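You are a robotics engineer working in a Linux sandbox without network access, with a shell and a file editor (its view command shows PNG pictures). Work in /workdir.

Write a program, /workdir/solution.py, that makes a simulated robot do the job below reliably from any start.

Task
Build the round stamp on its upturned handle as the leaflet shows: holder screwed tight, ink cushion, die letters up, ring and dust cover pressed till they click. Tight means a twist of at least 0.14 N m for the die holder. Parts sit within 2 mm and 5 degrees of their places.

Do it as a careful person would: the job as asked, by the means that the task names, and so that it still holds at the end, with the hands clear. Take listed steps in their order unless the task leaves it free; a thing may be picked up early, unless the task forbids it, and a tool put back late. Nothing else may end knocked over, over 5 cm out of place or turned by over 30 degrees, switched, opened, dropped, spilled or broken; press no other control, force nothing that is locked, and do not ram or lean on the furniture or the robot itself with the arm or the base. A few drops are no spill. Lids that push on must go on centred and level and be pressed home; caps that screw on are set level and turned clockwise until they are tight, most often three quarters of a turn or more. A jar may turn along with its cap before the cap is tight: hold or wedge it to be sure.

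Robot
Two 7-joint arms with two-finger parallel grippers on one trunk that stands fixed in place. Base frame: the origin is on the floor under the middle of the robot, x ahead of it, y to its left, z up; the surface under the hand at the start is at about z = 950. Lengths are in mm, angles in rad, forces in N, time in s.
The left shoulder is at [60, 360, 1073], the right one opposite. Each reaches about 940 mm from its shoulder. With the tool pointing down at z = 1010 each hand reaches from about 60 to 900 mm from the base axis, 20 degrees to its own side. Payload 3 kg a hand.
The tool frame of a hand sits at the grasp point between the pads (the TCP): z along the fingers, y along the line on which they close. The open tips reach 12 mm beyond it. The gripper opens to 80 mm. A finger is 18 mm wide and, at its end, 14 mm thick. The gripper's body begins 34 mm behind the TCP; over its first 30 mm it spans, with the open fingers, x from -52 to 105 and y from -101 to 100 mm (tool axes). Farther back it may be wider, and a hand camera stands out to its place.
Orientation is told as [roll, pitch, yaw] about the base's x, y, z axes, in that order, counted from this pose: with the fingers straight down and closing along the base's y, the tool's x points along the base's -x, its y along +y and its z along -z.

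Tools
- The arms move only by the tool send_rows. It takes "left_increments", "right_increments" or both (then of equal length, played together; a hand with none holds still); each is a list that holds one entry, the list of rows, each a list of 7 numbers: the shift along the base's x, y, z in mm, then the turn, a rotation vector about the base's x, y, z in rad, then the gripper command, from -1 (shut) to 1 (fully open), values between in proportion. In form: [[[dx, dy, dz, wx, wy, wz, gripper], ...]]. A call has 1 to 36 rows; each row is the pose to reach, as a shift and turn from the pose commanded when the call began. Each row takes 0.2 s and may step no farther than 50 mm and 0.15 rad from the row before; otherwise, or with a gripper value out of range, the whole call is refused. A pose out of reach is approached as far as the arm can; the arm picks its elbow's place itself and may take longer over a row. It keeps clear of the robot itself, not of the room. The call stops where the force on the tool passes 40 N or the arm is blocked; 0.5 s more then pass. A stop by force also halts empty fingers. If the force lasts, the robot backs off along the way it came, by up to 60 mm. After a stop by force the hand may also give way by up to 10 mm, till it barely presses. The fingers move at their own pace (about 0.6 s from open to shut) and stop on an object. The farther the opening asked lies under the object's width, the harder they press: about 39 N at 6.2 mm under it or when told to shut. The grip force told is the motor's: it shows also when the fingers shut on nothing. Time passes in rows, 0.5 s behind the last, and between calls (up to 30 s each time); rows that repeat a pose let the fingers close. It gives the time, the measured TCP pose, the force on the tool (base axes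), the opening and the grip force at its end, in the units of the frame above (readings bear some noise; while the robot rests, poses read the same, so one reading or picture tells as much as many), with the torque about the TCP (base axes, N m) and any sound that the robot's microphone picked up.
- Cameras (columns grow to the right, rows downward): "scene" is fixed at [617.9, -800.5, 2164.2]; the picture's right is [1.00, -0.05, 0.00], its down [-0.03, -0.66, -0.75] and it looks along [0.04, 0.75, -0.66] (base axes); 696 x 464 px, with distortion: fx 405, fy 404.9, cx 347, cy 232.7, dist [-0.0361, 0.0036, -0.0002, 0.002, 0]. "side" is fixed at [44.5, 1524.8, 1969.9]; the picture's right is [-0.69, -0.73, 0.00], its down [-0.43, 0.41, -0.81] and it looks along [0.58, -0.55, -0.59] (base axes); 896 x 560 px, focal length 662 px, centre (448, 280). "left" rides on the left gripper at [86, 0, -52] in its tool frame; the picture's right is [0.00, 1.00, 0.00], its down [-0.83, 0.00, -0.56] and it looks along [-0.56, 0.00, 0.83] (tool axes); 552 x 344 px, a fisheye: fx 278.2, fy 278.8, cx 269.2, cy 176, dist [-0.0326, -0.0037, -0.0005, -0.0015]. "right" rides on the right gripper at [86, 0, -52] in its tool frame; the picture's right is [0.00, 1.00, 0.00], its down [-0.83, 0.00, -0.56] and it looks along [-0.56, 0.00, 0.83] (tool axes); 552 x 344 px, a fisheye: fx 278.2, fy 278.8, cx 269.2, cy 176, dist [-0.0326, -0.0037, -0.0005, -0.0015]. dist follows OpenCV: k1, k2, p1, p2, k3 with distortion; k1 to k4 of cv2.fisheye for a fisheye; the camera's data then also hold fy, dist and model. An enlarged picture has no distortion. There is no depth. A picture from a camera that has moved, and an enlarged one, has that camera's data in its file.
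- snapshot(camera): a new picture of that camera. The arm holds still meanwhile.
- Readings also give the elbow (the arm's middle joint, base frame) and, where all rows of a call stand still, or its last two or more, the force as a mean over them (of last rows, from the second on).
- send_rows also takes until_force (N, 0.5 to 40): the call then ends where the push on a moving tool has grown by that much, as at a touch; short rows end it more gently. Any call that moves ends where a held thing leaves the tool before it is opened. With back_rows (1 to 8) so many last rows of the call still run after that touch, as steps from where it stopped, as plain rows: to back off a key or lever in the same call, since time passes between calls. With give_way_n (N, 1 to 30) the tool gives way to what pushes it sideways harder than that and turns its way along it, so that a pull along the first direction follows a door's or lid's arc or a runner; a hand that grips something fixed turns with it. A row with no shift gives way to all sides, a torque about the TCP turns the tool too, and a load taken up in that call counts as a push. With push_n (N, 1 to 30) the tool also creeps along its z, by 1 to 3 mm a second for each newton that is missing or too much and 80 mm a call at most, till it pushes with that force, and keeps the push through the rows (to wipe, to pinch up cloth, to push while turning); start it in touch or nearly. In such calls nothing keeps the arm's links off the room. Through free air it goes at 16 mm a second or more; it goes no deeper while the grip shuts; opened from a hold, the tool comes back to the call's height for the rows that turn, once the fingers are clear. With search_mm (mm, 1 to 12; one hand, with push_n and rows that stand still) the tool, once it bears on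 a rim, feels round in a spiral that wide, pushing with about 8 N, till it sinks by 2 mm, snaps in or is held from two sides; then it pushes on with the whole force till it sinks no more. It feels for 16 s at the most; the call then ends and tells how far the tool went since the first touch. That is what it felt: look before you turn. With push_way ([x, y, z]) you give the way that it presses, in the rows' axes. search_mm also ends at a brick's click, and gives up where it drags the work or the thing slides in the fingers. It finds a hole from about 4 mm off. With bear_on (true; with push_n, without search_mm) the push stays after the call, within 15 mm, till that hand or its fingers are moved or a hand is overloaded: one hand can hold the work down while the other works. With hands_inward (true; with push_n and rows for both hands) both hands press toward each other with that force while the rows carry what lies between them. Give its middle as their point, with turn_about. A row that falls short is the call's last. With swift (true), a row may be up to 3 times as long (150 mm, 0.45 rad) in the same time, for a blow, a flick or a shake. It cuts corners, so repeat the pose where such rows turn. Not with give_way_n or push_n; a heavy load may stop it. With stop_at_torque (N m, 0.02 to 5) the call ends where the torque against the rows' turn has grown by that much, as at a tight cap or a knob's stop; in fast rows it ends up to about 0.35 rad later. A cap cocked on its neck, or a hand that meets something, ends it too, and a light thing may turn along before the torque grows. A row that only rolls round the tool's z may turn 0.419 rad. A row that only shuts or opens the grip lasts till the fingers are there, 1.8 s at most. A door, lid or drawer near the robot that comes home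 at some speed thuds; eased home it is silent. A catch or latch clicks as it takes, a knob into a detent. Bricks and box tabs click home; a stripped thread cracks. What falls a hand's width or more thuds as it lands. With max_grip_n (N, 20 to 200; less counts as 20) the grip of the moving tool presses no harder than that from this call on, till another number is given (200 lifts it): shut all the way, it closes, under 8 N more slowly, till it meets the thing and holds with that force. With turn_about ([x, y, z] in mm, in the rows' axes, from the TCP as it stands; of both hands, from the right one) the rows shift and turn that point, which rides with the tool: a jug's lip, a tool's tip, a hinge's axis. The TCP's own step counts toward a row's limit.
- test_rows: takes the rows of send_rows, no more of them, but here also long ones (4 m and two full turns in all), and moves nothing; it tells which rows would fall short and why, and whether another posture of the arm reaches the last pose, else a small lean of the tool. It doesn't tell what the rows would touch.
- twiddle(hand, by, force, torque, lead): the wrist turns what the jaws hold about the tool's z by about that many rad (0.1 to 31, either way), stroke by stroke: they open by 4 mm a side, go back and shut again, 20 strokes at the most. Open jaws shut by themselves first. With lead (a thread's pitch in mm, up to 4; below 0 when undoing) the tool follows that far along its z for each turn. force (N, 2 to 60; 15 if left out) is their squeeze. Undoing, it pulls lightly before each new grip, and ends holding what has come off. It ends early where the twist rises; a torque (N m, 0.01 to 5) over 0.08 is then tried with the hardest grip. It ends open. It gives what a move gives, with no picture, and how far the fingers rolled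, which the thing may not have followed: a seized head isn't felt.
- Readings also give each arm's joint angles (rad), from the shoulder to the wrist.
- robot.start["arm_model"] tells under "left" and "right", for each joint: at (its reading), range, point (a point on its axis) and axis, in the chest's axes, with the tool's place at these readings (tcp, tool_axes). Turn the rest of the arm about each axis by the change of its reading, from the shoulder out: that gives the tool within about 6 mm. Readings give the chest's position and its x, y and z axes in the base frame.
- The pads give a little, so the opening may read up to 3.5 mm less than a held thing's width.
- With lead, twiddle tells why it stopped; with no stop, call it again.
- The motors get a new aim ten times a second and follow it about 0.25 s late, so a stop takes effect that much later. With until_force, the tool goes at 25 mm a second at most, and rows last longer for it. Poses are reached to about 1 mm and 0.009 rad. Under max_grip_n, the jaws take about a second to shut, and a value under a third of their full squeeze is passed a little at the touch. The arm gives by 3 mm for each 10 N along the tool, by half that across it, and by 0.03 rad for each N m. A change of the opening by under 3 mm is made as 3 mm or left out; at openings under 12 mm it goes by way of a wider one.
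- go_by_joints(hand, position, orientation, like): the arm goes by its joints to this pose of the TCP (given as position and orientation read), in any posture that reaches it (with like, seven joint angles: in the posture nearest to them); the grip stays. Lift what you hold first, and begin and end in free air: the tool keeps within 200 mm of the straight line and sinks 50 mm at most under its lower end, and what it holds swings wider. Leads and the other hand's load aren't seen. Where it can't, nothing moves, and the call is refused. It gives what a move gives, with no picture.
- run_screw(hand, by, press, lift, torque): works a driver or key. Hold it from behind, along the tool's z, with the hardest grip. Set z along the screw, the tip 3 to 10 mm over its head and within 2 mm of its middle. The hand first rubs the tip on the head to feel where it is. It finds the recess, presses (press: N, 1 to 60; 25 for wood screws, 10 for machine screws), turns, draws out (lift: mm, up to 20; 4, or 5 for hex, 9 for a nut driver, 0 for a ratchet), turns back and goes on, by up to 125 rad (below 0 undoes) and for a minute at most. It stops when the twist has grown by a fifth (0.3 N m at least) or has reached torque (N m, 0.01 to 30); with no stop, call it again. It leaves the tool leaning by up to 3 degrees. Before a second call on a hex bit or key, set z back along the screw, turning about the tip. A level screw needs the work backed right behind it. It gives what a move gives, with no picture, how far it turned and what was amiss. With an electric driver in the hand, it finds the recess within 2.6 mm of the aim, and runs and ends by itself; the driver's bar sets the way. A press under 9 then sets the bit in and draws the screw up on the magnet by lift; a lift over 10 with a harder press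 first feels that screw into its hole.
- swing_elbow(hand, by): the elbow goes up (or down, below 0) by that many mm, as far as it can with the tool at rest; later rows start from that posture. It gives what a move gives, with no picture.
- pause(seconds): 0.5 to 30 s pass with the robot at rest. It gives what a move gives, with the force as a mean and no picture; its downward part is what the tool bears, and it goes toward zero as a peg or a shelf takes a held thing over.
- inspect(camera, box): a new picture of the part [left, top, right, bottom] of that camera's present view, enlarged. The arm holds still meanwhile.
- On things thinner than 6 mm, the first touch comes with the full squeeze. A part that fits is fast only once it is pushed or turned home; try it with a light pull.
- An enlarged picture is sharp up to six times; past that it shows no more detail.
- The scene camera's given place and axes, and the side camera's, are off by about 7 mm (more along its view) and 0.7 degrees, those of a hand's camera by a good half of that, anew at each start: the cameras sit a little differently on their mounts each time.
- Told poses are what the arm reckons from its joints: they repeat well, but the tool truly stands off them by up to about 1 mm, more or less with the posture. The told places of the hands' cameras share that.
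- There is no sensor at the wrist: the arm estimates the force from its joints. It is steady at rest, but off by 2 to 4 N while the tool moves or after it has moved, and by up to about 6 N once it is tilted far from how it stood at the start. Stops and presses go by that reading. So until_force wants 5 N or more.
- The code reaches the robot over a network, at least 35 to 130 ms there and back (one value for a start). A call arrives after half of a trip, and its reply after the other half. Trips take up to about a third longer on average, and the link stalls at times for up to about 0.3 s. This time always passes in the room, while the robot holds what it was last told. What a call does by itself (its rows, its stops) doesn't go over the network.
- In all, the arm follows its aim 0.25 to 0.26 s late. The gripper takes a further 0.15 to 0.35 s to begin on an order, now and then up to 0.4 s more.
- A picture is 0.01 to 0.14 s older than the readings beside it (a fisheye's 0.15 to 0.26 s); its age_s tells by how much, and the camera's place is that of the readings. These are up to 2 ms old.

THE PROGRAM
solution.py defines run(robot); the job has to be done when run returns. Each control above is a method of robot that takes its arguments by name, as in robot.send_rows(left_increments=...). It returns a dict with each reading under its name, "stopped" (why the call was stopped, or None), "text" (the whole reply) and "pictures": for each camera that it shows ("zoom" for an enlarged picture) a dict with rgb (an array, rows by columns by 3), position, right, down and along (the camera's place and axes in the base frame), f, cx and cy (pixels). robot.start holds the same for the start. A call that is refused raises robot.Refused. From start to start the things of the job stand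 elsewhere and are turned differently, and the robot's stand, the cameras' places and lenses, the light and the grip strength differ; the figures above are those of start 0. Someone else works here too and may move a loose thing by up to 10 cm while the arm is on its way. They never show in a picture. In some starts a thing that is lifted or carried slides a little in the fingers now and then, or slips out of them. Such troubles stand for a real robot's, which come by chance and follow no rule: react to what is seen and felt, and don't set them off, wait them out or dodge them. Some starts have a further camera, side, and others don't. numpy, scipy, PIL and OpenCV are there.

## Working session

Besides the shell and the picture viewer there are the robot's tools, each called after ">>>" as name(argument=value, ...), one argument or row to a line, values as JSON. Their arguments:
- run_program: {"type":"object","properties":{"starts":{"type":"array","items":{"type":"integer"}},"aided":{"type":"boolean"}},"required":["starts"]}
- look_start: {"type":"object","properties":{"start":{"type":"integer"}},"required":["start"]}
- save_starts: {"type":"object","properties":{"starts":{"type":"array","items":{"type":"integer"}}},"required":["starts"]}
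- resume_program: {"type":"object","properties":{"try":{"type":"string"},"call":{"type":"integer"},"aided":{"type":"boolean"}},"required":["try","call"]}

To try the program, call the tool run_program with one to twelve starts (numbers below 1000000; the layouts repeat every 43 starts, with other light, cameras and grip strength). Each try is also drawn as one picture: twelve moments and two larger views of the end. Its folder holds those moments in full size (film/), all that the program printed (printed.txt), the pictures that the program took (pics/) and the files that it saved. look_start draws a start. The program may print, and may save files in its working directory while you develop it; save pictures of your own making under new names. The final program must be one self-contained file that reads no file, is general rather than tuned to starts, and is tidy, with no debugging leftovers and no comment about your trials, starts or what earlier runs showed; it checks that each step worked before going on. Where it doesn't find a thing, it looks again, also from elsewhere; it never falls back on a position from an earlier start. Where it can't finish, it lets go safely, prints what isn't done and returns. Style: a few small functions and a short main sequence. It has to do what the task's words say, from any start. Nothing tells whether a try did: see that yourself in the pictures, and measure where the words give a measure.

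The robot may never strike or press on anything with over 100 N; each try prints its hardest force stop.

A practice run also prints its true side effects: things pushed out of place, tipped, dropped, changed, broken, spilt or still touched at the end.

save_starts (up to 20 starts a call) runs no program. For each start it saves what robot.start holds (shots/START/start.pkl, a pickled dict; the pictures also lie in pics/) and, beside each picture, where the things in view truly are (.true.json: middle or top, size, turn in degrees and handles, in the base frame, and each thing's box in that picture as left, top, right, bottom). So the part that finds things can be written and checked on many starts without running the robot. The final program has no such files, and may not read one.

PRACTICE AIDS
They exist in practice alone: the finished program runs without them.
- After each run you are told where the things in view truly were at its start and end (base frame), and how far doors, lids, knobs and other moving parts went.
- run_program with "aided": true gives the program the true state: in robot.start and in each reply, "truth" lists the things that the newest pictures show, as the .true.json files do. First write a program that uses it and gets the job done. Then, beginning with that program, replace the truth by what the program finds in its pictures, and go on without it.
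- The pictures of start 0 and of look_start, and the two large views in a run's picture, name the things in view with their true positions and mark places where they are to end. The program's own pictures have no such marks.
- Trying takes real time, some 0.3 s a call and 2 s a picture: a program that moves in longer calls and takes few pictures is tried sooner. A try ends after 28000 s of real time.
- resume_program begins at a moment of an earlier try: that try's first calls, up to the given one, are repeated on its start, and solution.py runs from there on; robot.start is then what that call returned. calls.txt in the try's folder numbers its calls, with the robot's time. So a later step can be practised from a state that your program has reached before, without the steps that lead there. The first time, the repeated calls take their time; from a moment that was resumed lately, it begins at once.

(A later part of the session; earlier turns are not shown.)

View /workdir/pics/a.png

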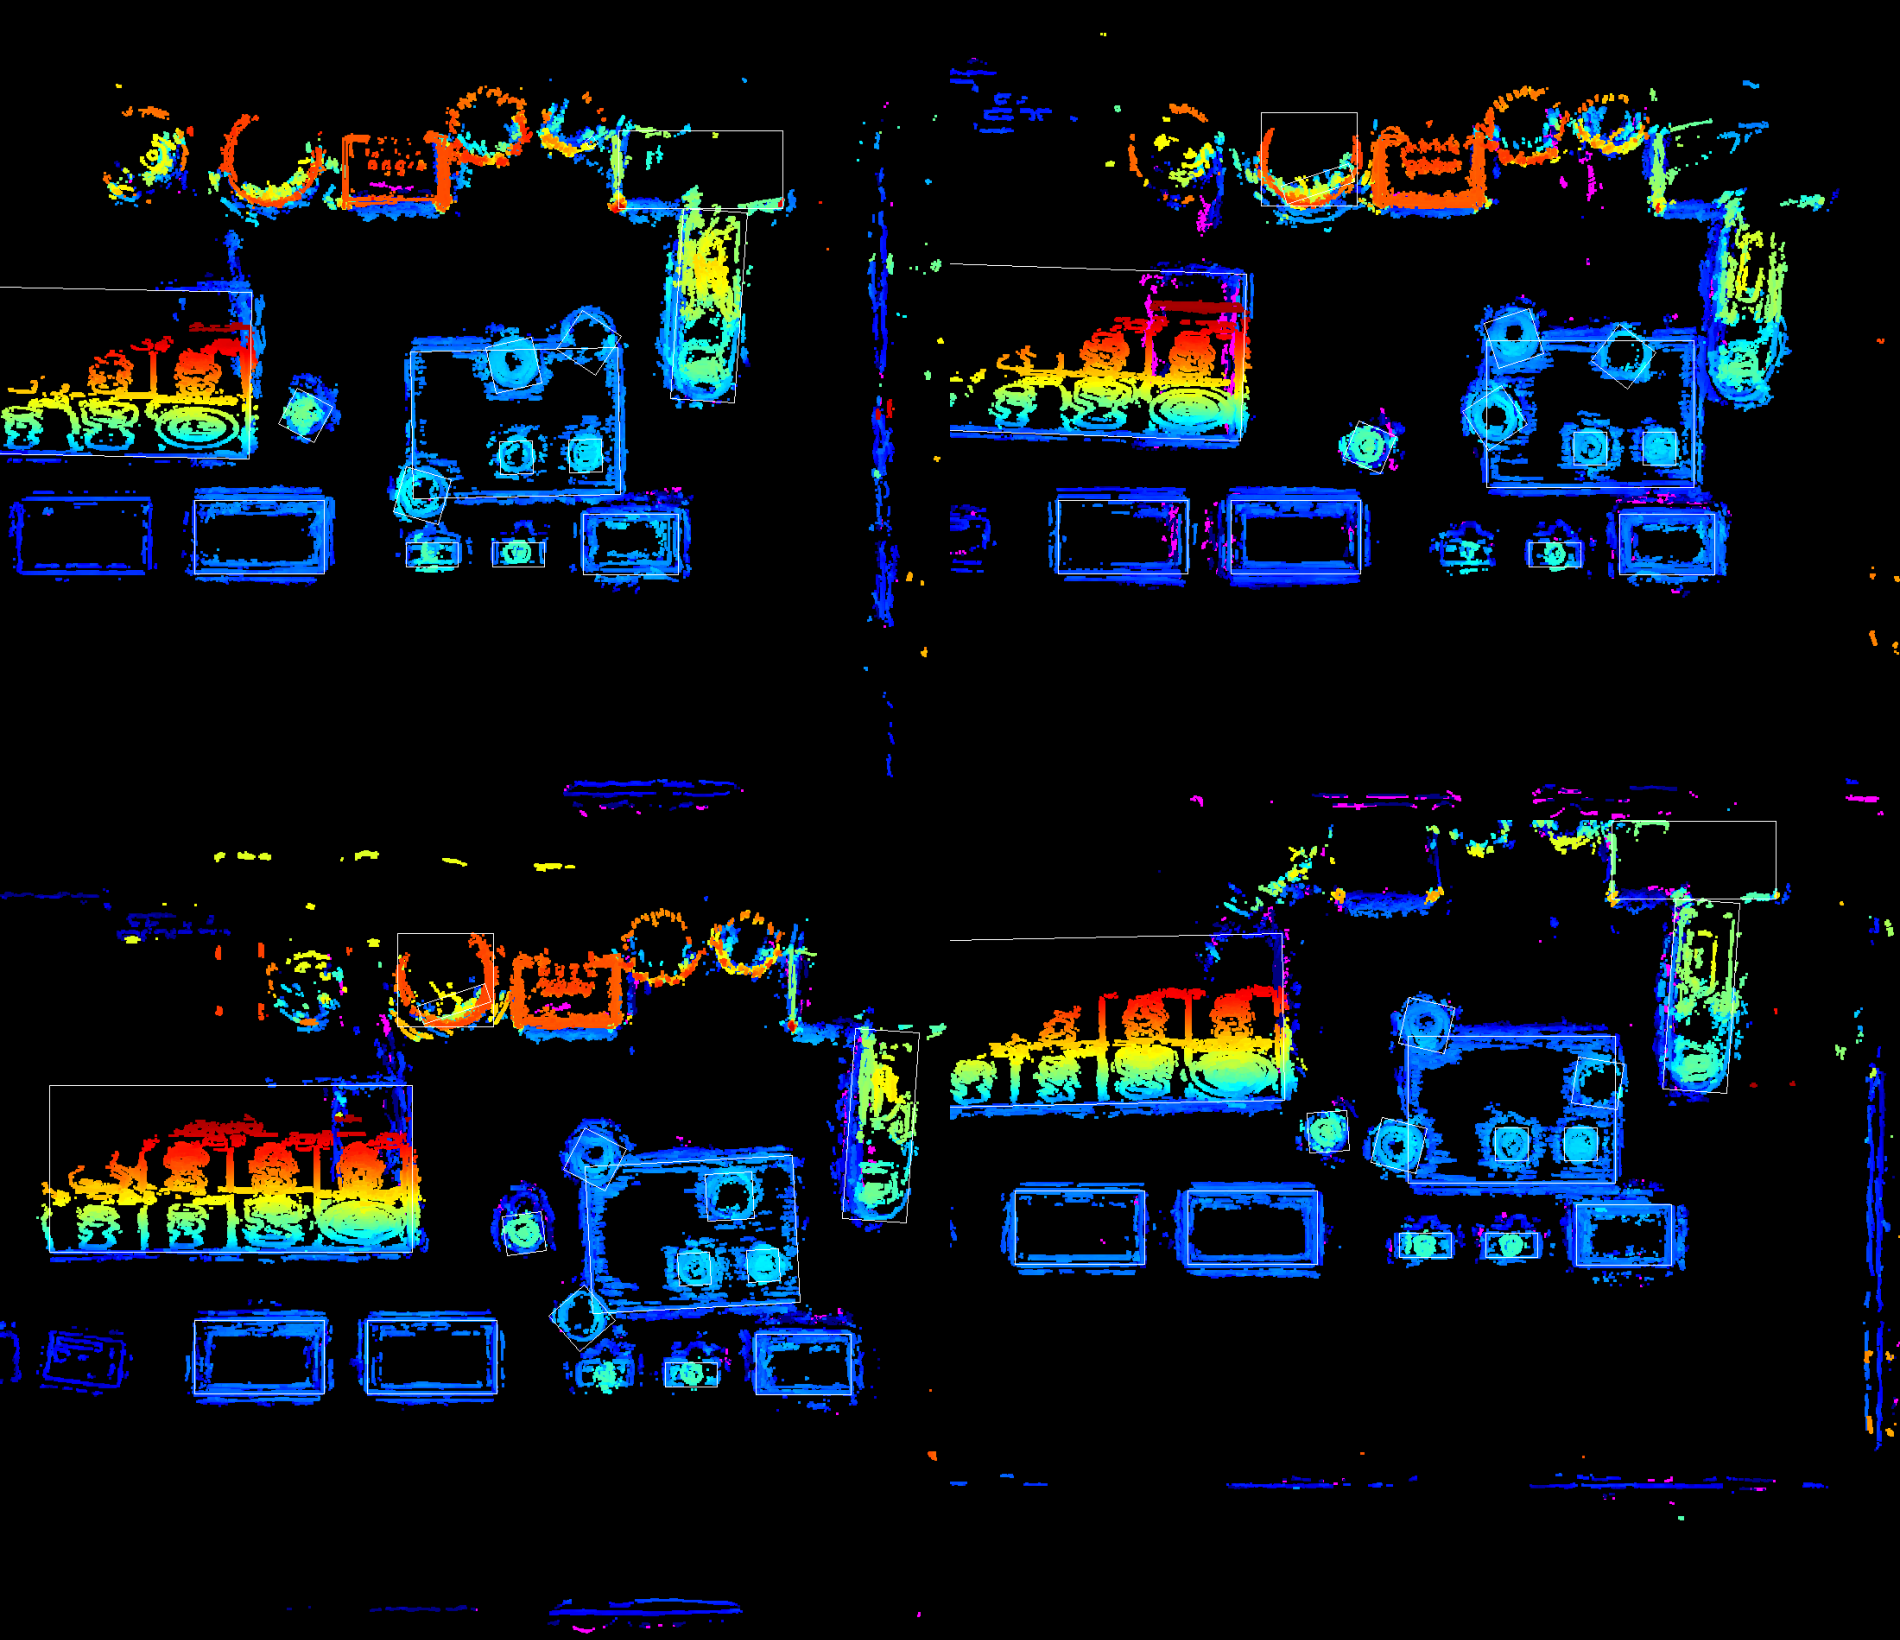

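```bash
cd /workdir; for r in 011 012 014 016; do echo "#### $r"; tail -n +3 runs/${r}_start37/solution.py; done; echo; cut -c1-260 runs/011_start37/printed.txt | head -30; cut -c1-200 runs/014_start37/printed.txt | head -40
```

```text
#### 011
def run(robot):
    g=Rig(robot); h='right'
    T={k:np.array(v['centre']) for k,v in g.truth.items()}
    g.move('left',[300,330,1200],ori())
    S=np.array([330,-60,0.])
    def at(p,z): return np.array([p[0],p[1],z])
    def tr(tag,rep):
        g.look(h,at(S,1005),50,tag)
        print(tag,g.brief(rep,h),[(g.truth[n]['centre'],g.truth[n]['yaw'],g.truth[n]['tilt']) for n in('stamp handle','die holder')])
    g.move(h,at(T['stamp handle'],1100),ori())
    g.move(h,at(T['stamp handle'],1010),g=0.2,step=25,fine=True)
    g.move(h,g=-1,hold=4); g.move(h,at(T['stamp handle'],1100),step=20)
    g.move(h,at(S,1100)); g.move(h,at(S,1010.3),step=20,fine=True); g.move(h,g=0.2,hold=3)
    g.move(h,at(S,1011),ori(np.pi/2),fine=True); g.move(h,g=-1,hold=4); g.move(h,g=0.2,hold=3)
    g.move(h,at(S,1011),ori(0),fine=True); g.move(h,g=-1,hold=4); g.move(h,g=0.2,hold=3)
    g.move(h,at(S,1100))
    P=T['die holder']
    g.move(h,at(P,1100),g=0.6); g.move(h,at(P,987),step=25,fine=True); print(g.brief(g.move(h,g=-1,hold=4),h))
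    g.move(h,at(P,1080),step=20); Q=S+[0,-130,0]; g.move(h,at(Q,1080)); g.move(h,at(Q,978.3),step=20,fine=True); g.move(h,g=0.6,hold=3)
    g.move(h,at(Q,978),ori(np.pi/2),fine=True); g.move(h,g=-1,hold=4); g.move(h,g=0.6,hold=3)
    g.move(h,at(Q,978),ori(0),fine=True); g.move(h,g=-1,hold=4)
    g.move(h,at(Q,1050),step=20)
    g.move('left',[330,130,1045],ori(-np.pi/2,-0.7))
    rep=g.move(h,at(S,1046),fine=True)
    g.look('left',at(S,1010),45,'side')
    tr('hover',rep)
    rep=g.move(h,at(S,1030),step=1.5,until_force=6)
    g.look('left',at(S,1010),45,'side')
    tr('touch',rep)
#### 012
def run(robot):
    g=Rig(robot); h='right'
    g.note(robot.pause(seconds=0.5)); g.g={'left':1,'right':-1}
    S=np.array([330.3,-60.3,0.])
    def at(p,z): return np.array([p[0],p[1],z])
    def tr(tag,rep):
        g.look('left',at(S,1010),45,tag)
        print(tag,g.brief(rep,h),[(g.truth[n]['centre'],g.truth[n]['yaw'],g.truth[n]['tilt']) for n in('stamp handle','die holder')])
    for k in range(7):
        y=split(g.pose(h)[1])[1]; n=int(round((y+1.0)/0.1))
        rep=g.rows(h,[[0,0,0,0,0,-0.1*(i+1),-1] for i in range(n)],push_n=8,stop_at_torque=0.25)
        tr('turn',rep)
        if rep['stopped']: break
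        z=g.pose(h)[0][2]
        g.move(h,g=0.45,hold=3); g.move(h,at(S,z),ori(1.4),fine=True); rep=g.move(h,g=-1,hold=4)
        print('   regrip',g.brief(rep,h))
#### 014
def run(robot):
    g=Rig(robot); h='right'
    g.note(robot.pause(seconds=0.5)); g.g={'left':1,'right':-1}
    S=np.array([331,-58.5,0.])
    def at(p,z): return np.array([p[0],p[1],z])
    def tr(tag,rep):
        g.look('left',at(S,1010),45,tag)
        a,b=[g.truth[n] for n in('stamp handle','die holder')]
        print(tag,g.brief(rep,h)[:130],(rep['stopped'] or '')[20:90],a['centre'],a['yaw'],b['centre'],b['yaw'],'rel',(b['yaw']-a['yaw'])%360, 'heard' in rep['text'])
    def unload():
        for k in range(8):
            F=g.last[h+'_ft_force'][2]
            if F<4: break
            g.rows(h,[[0,0,(F-2)*0.3,0,0,0,-1]]*2)
            print('   unload',g.brief(g.last,h)[:100])
    for push in (15,25,30):
        unload(); z=g.pose(h)[0][2]
        g.move(h,g=0.45,hold=3,check=False); g.move(h,at(S,1034),ori(1.4),fine=True); rep=g.move(h,g=-1,hold=4)
        rep=g.rows(h,[[0,0,0,0,0,0,-1]]*8,push_n=push); tr('pushed',rep)
        for k in range(5):
            rep=g.rows(h,[[0,0,0,0,0,-0.06*(i+1),-1] for i in range(6)],push_n=push)
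            tr(f'turn{push}',rep)
#### 016
def run(robot):
    g=Rig(robot); h='right'
    g.note(robot.pause(seconds=0.5)); g.g={'left':1,'right':-1}
    def at(p,z): return np.array([p[0],p[1],z],float)
    def unload():
        for k in range(8):
            F=g.last[h+'_ft_force'][2]
            if F<4: break
            g.rows(h,[[0,0,(F-2)*0.3,0,0,0,g.g[h]]]*2)
    def tr(tag,rep):
        g.look('left',at(S,1025),40,tag)
        print(tag,g.brief(rep,h))
        print('     ',[(n[:6],t['centre'],t['tilt'],t['foot_top_z']) for n,t in g.truth.items() if n in('stamp handle','die holder','ink cushion','rubber die','retaining ring','dust cover') and t['centre'][0]<400])
    S=np.array([332,-56.,0])
    unload(); g.move(h,g=0.6,hold=3,check=False); g.move(h,at(S,1110),ori(0),hold=2)
    g.look(h,at(S,1025),45,'top'); S=np.array(g.truth['die holder']['centre']); print(S)
    T={'ink cushion':[585,-83,977],'rubber die':[584,-163,978],'retaining ring':[665,-11,974],'dust cover':[692,-133,976.5]}
    for n,bite,hgt in [('ink cushion',4,7),('rubber die',5.5,8),('retaining ring',9,15),('dust cover',9,17.5)]:
        P=np.array(T[n],float); tcp=P+[0,0,12.8-bite]
        g.move(h,at(P,1110),ori(0),g=0.7,hold=2); g.look(h,P,40,n+'_above')
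        g.move(h,tcp,step=25,fine=True); rep=g.move(h,g=-1,hold=4); print(n,g.brief(rep,h))
        g.move(h,g=0.7,hold=3); g.move(h,tcp,ori(1.57),fine=True); rep=g.move(h,g=-1,hold=4); print(n,g.brief(rep,h))
        g.look(h,P,36,n+'_grip')
        g.move(h,at(P,1075),step=15,hold=2); g.look(h,g.pose(h)[0]-[0,0,12],36,n+'_hand')
        g.move(h,at(S,1075),ori(0),step=30,fine=True); tr(n+'_over',g.last)
        z0=1028+hgt+12.8-bite
        g.move(h,at(S,z0+3),step=10,fine=True); tr(n+'_near',g.last)
        if n in('ink cushion','rubber die'):
            rep=g.rows(h,[[0,0,-1.0*(i+1),0,0,0,-1] for i in range(14)],until_force=6); tr(n+'_touch',rep)
            g.rows(h,[[0,0,0.7,0,0,0,-1]]*2)
            rep=g.move(h,g=0.2,hold=3,check=False); tr(n+'_open',rep)
        else:
            for k in range(12):
                rep=g.rows(h,[[0,0,-1.0*(i+1),0,0,0,-1] for i in range(2)]+[[0,0,-2,0,0,0,-1]]); tr(n+'_down',rep)
                if rep['right_ft_force'][2]>28 or 'heard' in rep['text']: break
            rep=g.rows(h,[[0,0,0,0,0,0,-1]]*8,push_n=28); tr(n+'_push',rep)
            unload(); rep=g.move(h,g=0.7,hold=3,check=False); tr(n+'_open',rep)
        g.move(h,at(S,1110),ori(0),hold=2); g.look(h,at(S,1025),45,n+'_done')

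t=42.2 p=[582.6, 16.8, 987.2] o=[-0.002, 0.0, 0.004] F=[-0.7, -1.0, 1.5] T=[0.11, -0.01, -0.01] w=42.6 ff=35.7 stop=None []
hover t=73.9 p=[330.8, -59.9, 1046.7] o=[0.002, -0.003, 0.005] F=[0.4, -2.8, 1.5] T=[0.08, 0.13, -0.05] w=42.6 ff=36.3 stop=None [] [([330.0, -61.0, 982.0], -75.0, 0), ([331.0, -60.0, 1030.0], 79.0, 0)]
touch t=76.7 p=[330.6, -60.1, 1037.5] o=[0.002, -0.003, 0.005] F=[0.4, -2.0, 0.9] T=[0.06, 0.11, 0.03] w=42.6 ff=35.8 stop=stopped in row 10 (right hand): the force on the tool changed by as much as was asked; the commanded pose now lies on the row's line, as 
   unload t=402.5 p=[330.5, -59.2, 1030.2] o=[0.006, 0.0, -1.002] F=[1.8, 0.0, 10.5] T=[0.14, 0.26, 0.07] w=42
   unload t=403.4 p=[330.4, -59.3, 1030.3] o=[0.004, 0.0, -1.002] F=[1.6, -1.7, 6.4] T=[0.14, 0.2, 0.07] w=42.
   unload t=404.4 p=[329.6, -60.2, 1030.4] o=[-0.002, 0.0, -1.002] F=[0.9, -1.5, 2.8] T=[0.05, 0.19, 0.04] w=4
pushed t=415.7 p=[331.1, -58.5, 1034.4] o=[0.002, 0.0, 1.402] F=[-1.6, -2.1, 13.6] T=[-0.17, 0.23, -0.02] w=42.6 ff=36.2 stop=None []  [331.0, -61.0, 982.0] 108.0 [331.0, -61.0, 1016.0] -44.0 rel 208.
turn15 t=417.5 p=[331.8, -58.8, 1033.9] o=[0.002, -0.004, 1.039] F=[-0.8, -1.6, 15.8] T=[-0.17, 0.2, 0.09] w=42.6 ff=35.9 stop=None []  [331.0, -61.0, 982.0] 107.0 [331.0, -61.0, 1016.0] -65.0 rel 188
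turn15 t=419.4 p=[331.6, -57.6, 1034.1] o=[0.005, -0.009, 0.681] F=[0.6, 1.9, 16.1] T=[-0.18, 0.25, 0.11] w=42.6 ff=36.0 stop=None []  [330.0, -59.0, 982.0] 99.0 [330.0, -59.0, 1016.0] -86.0 rel 175.0
turn15 t=421.2 p=[331.2, -57.5, 1034.0] o=[0.004, -0.004, 0.321] F=[1.0, -0.2, 14.6] T=[-0.05, 0.35, 0.11] w=42.6 ff=35.8 stop=None []  [329.0, -58.0, 982.0] 80.0 [329.0, -58.0, 1016.0] -106.0 rel 174
turn15 t=423.1 p=[331.7, -58.0, 1034.0] o=[0.007, -0.007, -0.042] F=[1.9, -0.1, 14.1] T=[-0.24, 0.32, 0.06] w=42.6 ff=36.2 stop=None []  [329.0, -58.0, 982.0] 60.0 [329.0, -58.0, 1016.0] -127.0 rel 17
turn15 t=424.9 p=[332.1, -58.3, 1033.9] o=[0.007, 0.0, -0.4] F=[3.7, -1.6, 12.5] T=[-0.29, 0.42, 0.09] w=42.6 ff=35.8 stop=None []  [330.0, -58.0, 982.0] 39.0 [330.0, -58.0, 1016.0] -147.0 rel 174.0 F
   unload t=426.0 p=[331.8, -58.3, 1033.9] o=[0.007, 0.0, -0.402] F=[3.3, -0.2, 7.4] T=[-0.17, 0.59, 0.02] w=4
   unload t=427.0 p=[331.7, -58.5, 1034.0] o=[0.009, 0.0, -0.402] F=[3.7, -0.4, 3.3] T=[-0.11, 0.52, 0.01] w=4
pushed t=437.7 p=[331.5, -57.7, 1033.7] o=[-0.011, -0.012, 1.396] F=[-1.7, -5.3, 24.8] T=[-0.07, 0.24, 0.06] w=42.9 ff=35.8 stop=None []  [331.0, -57.0, 982.0] 39.0 [331.0, -57.0, 1016.0] -148.0 rel 1
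turn25 t=439.5 p=[332.8, -56.6, 1033.6] o=[-0.005, -0.016, 1.037] F=[1.8, 1.1, 23.6] T=[-0.05, 0.31, 0.18] w=42.9 ff=36.0 stop=None []  [333.0, -56.0, 982.0] 23.0 [333.0, -56.0, 1016.0] -168.0 rel 169
turn25 t=441.4 p=[332.5, -56.3, 1033.4] o=[-0.003, -0.015, 0.679] F=[1.5, -0.9, 25.8] T=[0.03, 0.33, 0.19] w=42.9 ff=35.8 stop=None []  [333.0, -56.0, 982.0] 6.0 [333.0, -56.0, 1016.0] 171.0 rel 165.0
turn25 t=443.4 p=[332.2, -55.8, 1032.9] o=[0.002, -0.012, 0.316] F=[0.3, 1.4, 24.4] T=[0.04, 0.32, 0.01] w=42.9 ff=36.2 stop=None []  [333.0, -56.0, 982.0] -15.0 [333.0, -56.0, 1016.0] 151.0 rel 166.0
turn25 t=445.3 p=[332.5, -56.6, 1032.8] o=[0.005, -0.012, -0.04] F=[-0.1, -2.6, 24.6] T=[-0.02, 0.23, 0.17] w=42.9 ff=35.8 stop=None []  [333.0, -57.0, 982.0] -35.0 [333.0, -57.0, 1016.0] 130.0 rel 16
turn25 t=447.1 p=[332.6, -56.8, 1032.6] o=[0.007, -0.009, -0.401] F=[3.0, -1.5, 24.4] T=[-0.1, 0.22, 0.1] w=42.9 ff=35.9 stop=None []  [333.0, -57.0, 982.0] -56.0 [333.0, -57.0, 1016.0] 110.0 rel 166.
   unload t=448.2 p=[332.6, -56.9, 1032.6] o=[0.007, -0.007, -0.405] F=[3.2, 0.1, 11.2] T=[0.03, 0.14, 0.0] w=
   unload t=449.2 p=[331.8, -57.8, 1032.7] o=[0.005, -0.005, -0.405] F=[2.5, -0.9, 5.3] T=[0.17, 0.23, 0.03] w
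   unload t=450.1 p=[331.4, -58.2, 1032.7] o=[0.005, -0.003, -0.407] F=[2.4, -0.9, 3.7] T=[0.15, 0.23, 0.02] w
pushed t=460.3 p=[331.9, -57.8, 1033.6] o=[-0.011, -0.007, 1.394] F=[-4.2, -5.4, 29.4] T=[-0.15, 0.19, 0.11] w=42.8 ff=36.0 stop=None []  [332.0, -58.0, 982.0] -55.0 [332.0, -58.0, 1016.0] 110.0 rel 1
turn30 t=462.1 p=[332.7, -56.1, 1032.1] o=[-0.007, -0.014, 1.046] F=[1.4, -0.4, 28.7] T=[-0.2, 0.34, 0.32] w=42.6 ff=35.7 stop=None []  [332.0, -57.0, 982.0] -71.0 [332.0, -57.0, 1016.0] 93.0 rel 164.
turn30 t=464.0 p=[333.0, -55.8, 1031.8] o=[-0.003, -0.013, 0.684] F=[2.0, -2.1, 29.1] T=[-0.12, 0.37, 0.14] w=42.6 ff=35.3 stop=None []  [332.0, -56.0, 982.0] -91.0 [332.0, -56.0, 1016.0] 72.0 rel 163
turn30 t=465.9 p=[332.9, -55.5, 1031.5] o=[0.0, -0.012, 0.326] F=[1.1, -3.5, 29.5] T=[0.07, 0.26, 0.28] w=42.6 ff=35.7 stop=None []  [332.0, -56.0, 982.0] -110.0 [332.0, -56.0, 1016.0] 52.0 rel 162.0 
turn30 t=467.7 p=[333.1, -55.7, 1031.1] o=[0.007, -0.012, -0.033] F=[2.2, -0.4, 29.4] T=[0.08, 0.21, 0.1] w=42.6 ff=35.5 stop=None []  [332.0, -56.0, 982.0] -130.0 [332.0, -56.0, 1016.0] 32.0 rel 162.
turn30 t=469.6 p=[333.1, -56.5, 1030.8] o=[0.01, -0.005, -0.396] F=[1.4, -1.2, 28.4] T=[-0.26, 0.31, 0.24] w=42.6 ff=35.1 stop=None []  [332.0, -56.0, 982.0] -151.0 [332.0, -56.0, 1016.0] 11.0 rel 162
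```

```bash
cd /workdir; cut -c1-200 runs/015_start37/printed.txt | head -40; cut -c1-330 runs/012_start37/printed.txt | sed 's/stop=stopped in row/ST/' | grep -v regrip | head; cut -c1-150 runs/016_start37/printed.txt | grep -v '^   ' | sed -n '1,12p;21,34p;40,50p'
```

```text
free 0.05 [0.05, 0.6, 0.6, 0.04]
free 0.08 [0.03, 0.1, 0.21, 0.54]
free 0.12 [0.3, 0.6, 0.6, 0.59]
free 0.16 [0.6, 0.6, 0.6, 0.6]
t=570.1 p=[380.5, -78.0, 1102.0] o=[0.023, -1.471, -1.591] F=[-0.6, 0.2, -1.0] T=[0.35, -0.37, 0.18] w=44.6 ff=35.0 stop=None []
held Tz 0.1 0.18 yaw 1.505  -42.0 120.0 rel 162.0 []
step Tz 0.37 -0.18 yaw 1.437  -42.0 116.0 rel 158.0 []
step Tz 0.26 -0.15 yaw 1.37  -42.0 113.0 rel 155.0 []
step Tz 0.72 -0.6 yaw 1.311  -45.0 109.0 rel 154.0 []
step Tz 0.9 -0.74 yaw 1.246  -48.0 106.0 rel 154.0 []
step Tz 1.01 -0.95 yaw 1.18  -51.0 103.0 rel 154.0 []
step Tz 0.93 -0.75 yaw 1.103  -55.0 99.0 rel 154.0 []
step Tz 0.73 -0.79 yaw 1.035  -59.0 95.0 rel 154.0 []
step Tz 0.78 -0.94 yaw 0.963  -63.0 91.0 rel 154.0 []
step Tz 1.03 -0.99 yaw 0.897  -67.0 87.0 rel 154.0 []
step Tz 0.72 -0.78 yaw 0.822  -71.0 83.0 rel 154.0 []
step Tz 0.73 -0.86 yaw 0.75  -75.0 79.0 rel 154.0 []
step Tz 0.76 -0.78 yaw 0.675  -80.0 75.0 rel 155.0 []
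step Tz 0.71 -0.92 yaw 0.6  -84.0 70.0 rel 154.0 []
step Tz 0.98 -1.07 yaw 0.536  -88.0 67.0 rel 155.0 []
step Tz 0.91 -0.61 yaw 0.455  -92.0 62.0 rel 154.0 []
step Tz 0.64 -0.48 yaw 0.388  -96.0 58.0 rel 154.0 []
step Tz 0.94 -0.58 yaw 0.317  -100.0 54.0 rel 154.0 []
step Tz 0.99 -0.82 yaw 0.249  -104.0 50.0 rel 154.0 []
step Tz 0.71 -0.59 yaw 0.169  -108.0 46.0 rel 154.0 []
step Tz 0.78 -0.77 yaw 0.107  -112.0 42.0 rel 154.0 []
step Tz 0.73 -0.72 yaw 0.035  -116.0 38.0 rel 154.0 []
step Tz 0.78 -0.83 yaw -0.033  -120.0 34.0 rel 154.0 []
step Tz 1.08 -0.91 yaw -0.098  -124.0 31.0 rel 155.0 []
step Tz 1.06 -0.92 yaw -0.173  -128.0 26.0 rel 154.0 []
turn t=80.5 p=[331.1, -60.8, 1037.2] o=[0.003, -0.004, -0.997] F=[1.0, -1.9, 6.3] T=[0.08, 0.25, -0.04] w=42.6 ff=36.4 stop=None [] [([331.0, -61.0, 982.0], -89.0, 0), ([331.0, -61.0, 1021.0], 22.0, 0)]
turn t=95.5 p=[331.0, -59.8, 1036.1] o=[0.0, -0.004, -1.002] F=[-0.2, -1.5, 6.5] T=[-0.17, 0.17, 0.05] w=42.6 ff=36.0 stop=None [] [([330.0, -60.0, 982.0], -113.0, 0), ([330.0, -60.0, 1021.0], -115.0, 0)]
turn t=110.2 p=[330.8, -60.2, 1035.2] o=[0.003, -0.002, -1.005] F=[0.7, -0.4, 6.4] T=[-0.11, 0.25, 0.09] w=42.8 ff=35.7 stop=None [] [([331.0, -61.0, 982.0], -145.0, 0), ([331.0, -61.0, 1020.0], 107.0, 0)]
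turn t=125.8 p=[330.7, -59.7, 1035.0] o=[0.007, -0.002, -0.996] F=[4.4, -1.1, 8.2] T=[0.0, 0.4, 0.02] w=42.9 ff=35.9 stop=None [] [([330.0, -60.0, 982.0], -166.0, 0), ([330.0, -60.0, 1020.0], -30.0, 0)]
turn t=141.9 p=[330.5, -58.7, 1034.9] o=[0.009, 0.0, -1.005] F=[1.6, 1.2, 7.1] T=[-0.06, 0.1, 0.02] w=42.9 ff=35.7 stop=None [] [([331.0, -60.0, 982.0], 178.0, 0), ([331.0, -60.0, 1020.0], -167.0, 0)]
turn t=160.7 p=[330.1, -59.7, 1035.1] o=[0.005, 0.0, -0.994] F=[2.4, 0.7, 9.1] T=[-0.16, 0.27, 0.04] w=42.9 ff=35.3 stop=None [] [([330.0, -60.0, 982.0], 151.0, 0), ([330.0, -60.0, 1019.0], 56.0, 0)]
turn t=178.5 p=[330.9, -60.7, 1034.7] o=[0.005, -0.002, -1.0] F=[1.8, -2.4, 7.0] T=[-0.1, 0.35, 0.1] w=42.9 ff=36.1 stop=None [] [([331.0, -61.0, 982.0], 121.0, 0), ([331.0, -61.0, 1019.0], -81.0, 0)]
[ 331.  -58. 1016.]
ink cushion t=484.2 p=[584.5, -83.6, 986.1] o=[0.007, 0.0, -0.002] F=[1.5, -1.1, 2.1] T=[-0.01, 0.31, 0.11] w=36.3 ff=36.1 stop=None []
ink cushion t=492.1 p=[585.9, -83.2, 985.6] o=[0.003, -0.002, 1.573] F=[1.5, -1.6, -0.4] T=[-0.02, 0.26, 0.08] w=36.3 ff=36.3 stop=None []
ink cushion_over t=498.6 p=[331.4, -57.8, 1075.4] o=[0.002, -0.003, -0.002] F=[1.3, 1.4, 1.9] T=[-0.2, 0.13, 0.0] w=36.1 ff=36.4 stop=None []
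ink cushion_near t=500.8 p=[330.8, -57.7, 1046.7] o=[0.0, 0.008, -0.002] F=[0.6, 0.3, 1.5] T=[-0.05, 0.21, 0.11] w=36.1 ff=36.1 stop=None []
ink cushion_touch t=503.5 p=[330.0, -57.9, 1041.5] o=[0.0, 0.008, -0.002] F=[0.3, 0.7, 1.4] T=[-0.05, 0.04, 0.02] w=36.1 ff=36.4 stop=stopped in row 1
ink cushion_open t=506.1 p=[330.3, -57.8, 1042.8] o=[0.0, 0.007, -0.002] F=[0.1, 0.9, 0.9] T=[-0.11, 0.05, 0.09] w=48.1 ff=0.0 stop=None []
rubber die t=514.8 p=[583.6, -163.4, 985.3] o=[0.0, 0.0, 0.007] F=[2.6, -0.2, 1.5] T=[-0.15, 0.32, 0.05] w=34.8 ff=34.8 stop=None []
rubber die t=523.1 p=[583.4, -162.6, 984.9] o=[-0.004, 0.0, 1.569] F=[2.2, -1.1, 1.6] T=[-0.06, 0.34, 0.11] w=34.8 ff=35.2 stop=None []
rubber die_over t=530.0 p=[332.1, -58.0, 1075.6] o=[-0.003, 0.003, 0.001] F=[2.5, 1.8, 1.0] T=[-0.3, 0.37, 0.05] w=34.8 ff=35.6 stop=None []
rubber die_near t=532.2 p=[331.5, -57.9, 1046.8] o=[-0.003, 0.003, 0.001] F=[1.7, 0.5, 1.2] T=[-0.15, 0.3, 0.07] w=34.8 ff=35.3 stop=None []
rubber die_touch t=534.7 p=[331.4, -57.8, 1041.4] o=[-0.003, 0.003, 0.001] F=[2.4, 0.7, 2.6] T=[-0.23, 0.32, 0.06] w=34.8 ff=35.2 stop=stopped in row 
retaining ring_down t=568.6 p=[330.9, -58.0, 1042.1] o=[0.004, 0.0, 0.0] F=[0.8, -0.5, 1.6] T=[-0.1, 0.15, 0.16] w=47.7 ff=35.8 stop=None []
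retaining ring_down t=569.9 p=[330.8, -57.9, 1039.8] o=[0.004, 0.0, 0.0] F=[0.4, -0.2, 1.3] T=[-0.12, 0.22, 0.07] w=47.7 ff=36.1 stop=None []
retaining ring_down t=571.2 p=[330.8, -58.0, 1037.8] o=[0.004, 0.0, 0.0] F=[0.3, 0.5, 0.7] T=[-0.14, 0.22, 0.06] w=47.7 ff=35.4 stop=None []
retaining ring_down t=572.4 p=[331.0, -57.9, 1035.9] o=[0.004, 0.0, 0.0] F=[0.9, 0.6, 1.6] T=[-0.2, 0.23, 0.12] w=47.7 ff=35.7 stop=None []
retaining ring_down t=573.6 p=[331.2, -57.7, 1035.8] o=[0.004, -0.002, 0.0] F=[0.5, 0.3, 5.6] T=[-0.2, 0.23, 0.13] w=47.7 ff=36.5 stop=None []
retaining ring_down t=574.9 p=[331.3, -57.7, 1035.7] o=[0.005, -0.003, 0.0] F=[0.9, 0.8, 10.6] T=[-0.19, 0.24, 0.08] w=47.7 ff=36.3 stop=None []
retaining ring_down t=576.1 p=[331.5, -57.7, 1035.6] o=[0.005, -0.003, 0.0] F=[-0.1, -0.1, 15.4] T=[-0.18, 0.26, 0.05] w=47.7 ff=36.5 stop=None []
retaining ring_down t=577.4 p=[331.3, -58.0, 1034.7] o=[0.004, -0.003, 0.0] F=[-2.3, -0.6, 19.1] T=[-0.22, 0.26, 0.05] w=47.7 ff=35.9 stop=None ['hear
retaining ring_push t=579.7 p=[331.5, -57.9, 1034.6] o=[0.005, -0.005, 0.0] F=[-2.7, -1.4, 26.6] T=[-0.19, 0.25, 0.08] w=47.7 ff=35.8 stop=None []
retaining ring_open t=585.4 p=[331.4, -58.3, 1034.8] o=[0.003, -0.002, 0.005] F=[0.3, 0.6, 0.8] T=[-0.13, 0.14, 0.06] w=67.6 ff=0.0 stop=None []
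dust cover t=594.6 p=[691.7, -132.2, 980.0] o=[-0.002, -0.005, 0.005] F=[0.8, -3.1, 1.2] T=[0.18, 0.26, 0.12] w=52.8 ff=35.3 stop=None []
dust cover t=602.5 p=[692.3, -133.3, 980.1] o=[-0.007, 0.002, 1.564] F=[1.1, -0.8, 0.0] T=[0.01, 0.29, 0.06] w=52.8 ff=35.4 stop=None []
dust cover_over t=609.2 p=[330.5, -57.7, 1074.9] o=[0.005, 0.0, 0.0] F=[0.8, 0.1, -0.2] T=[-0.03, 0.11, 0.09] w=52.8 ff=35.3 stop=None []
dust cover_near t=611.4 p=[331.3, -58.0, 1052.5] o=[0.005, 0.0, 0.0] F=[0.7, 1.2, 0.3] T=[-0.11, 0.25, 0.15] w=52.8 ff=36.0 stop=None []
dust cover_down t=619.1 p=[331.3, -57.6, 1042.7] o=[0.003, 0.002, 0.0] F=[-1.0, -0.7, 5.2] T=[-0.18, 0.02, 0.14] w=52.8 ff=35.2 stop=None []
dust cover_down t=620.3 p=[331.2, -57.5, 1042.6] o=[0.005, 0.0, 0.0] F=[0.0, -0.2, 9.6] T=[-0.2, 0.02, 0.15] w=52.8 ff=35.6 stop=None []
dust cover_down t=621.6 p=[330.9, -57.4, 1041.4] o=[0.002, 0.0, -0.002] F=[-2.4, -2.9, 12.4] T=[-0.16, -0.06, 0.02] w=52.8 ff=36.2 stop=None ['heard: 
dust cover_push t=623.8 p=[331.1, -57.1, 1041.4] o=[0.002, 0.0, -0.003] F=[-5.1, -6.8, 29.1] T=[-0.29, 0.02, 0.0] w=52.8 ff=35.6 stop=None []
dust cover_open t=627.7 p=[331.5, -58.1, 1040.3] o=[0.005, 0.003, 0.0] F=[0.0, -1.4, 0.4] T=[-0.01, -0.01, 0.14] w=67.8 ff=0.0 stop=None []
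```

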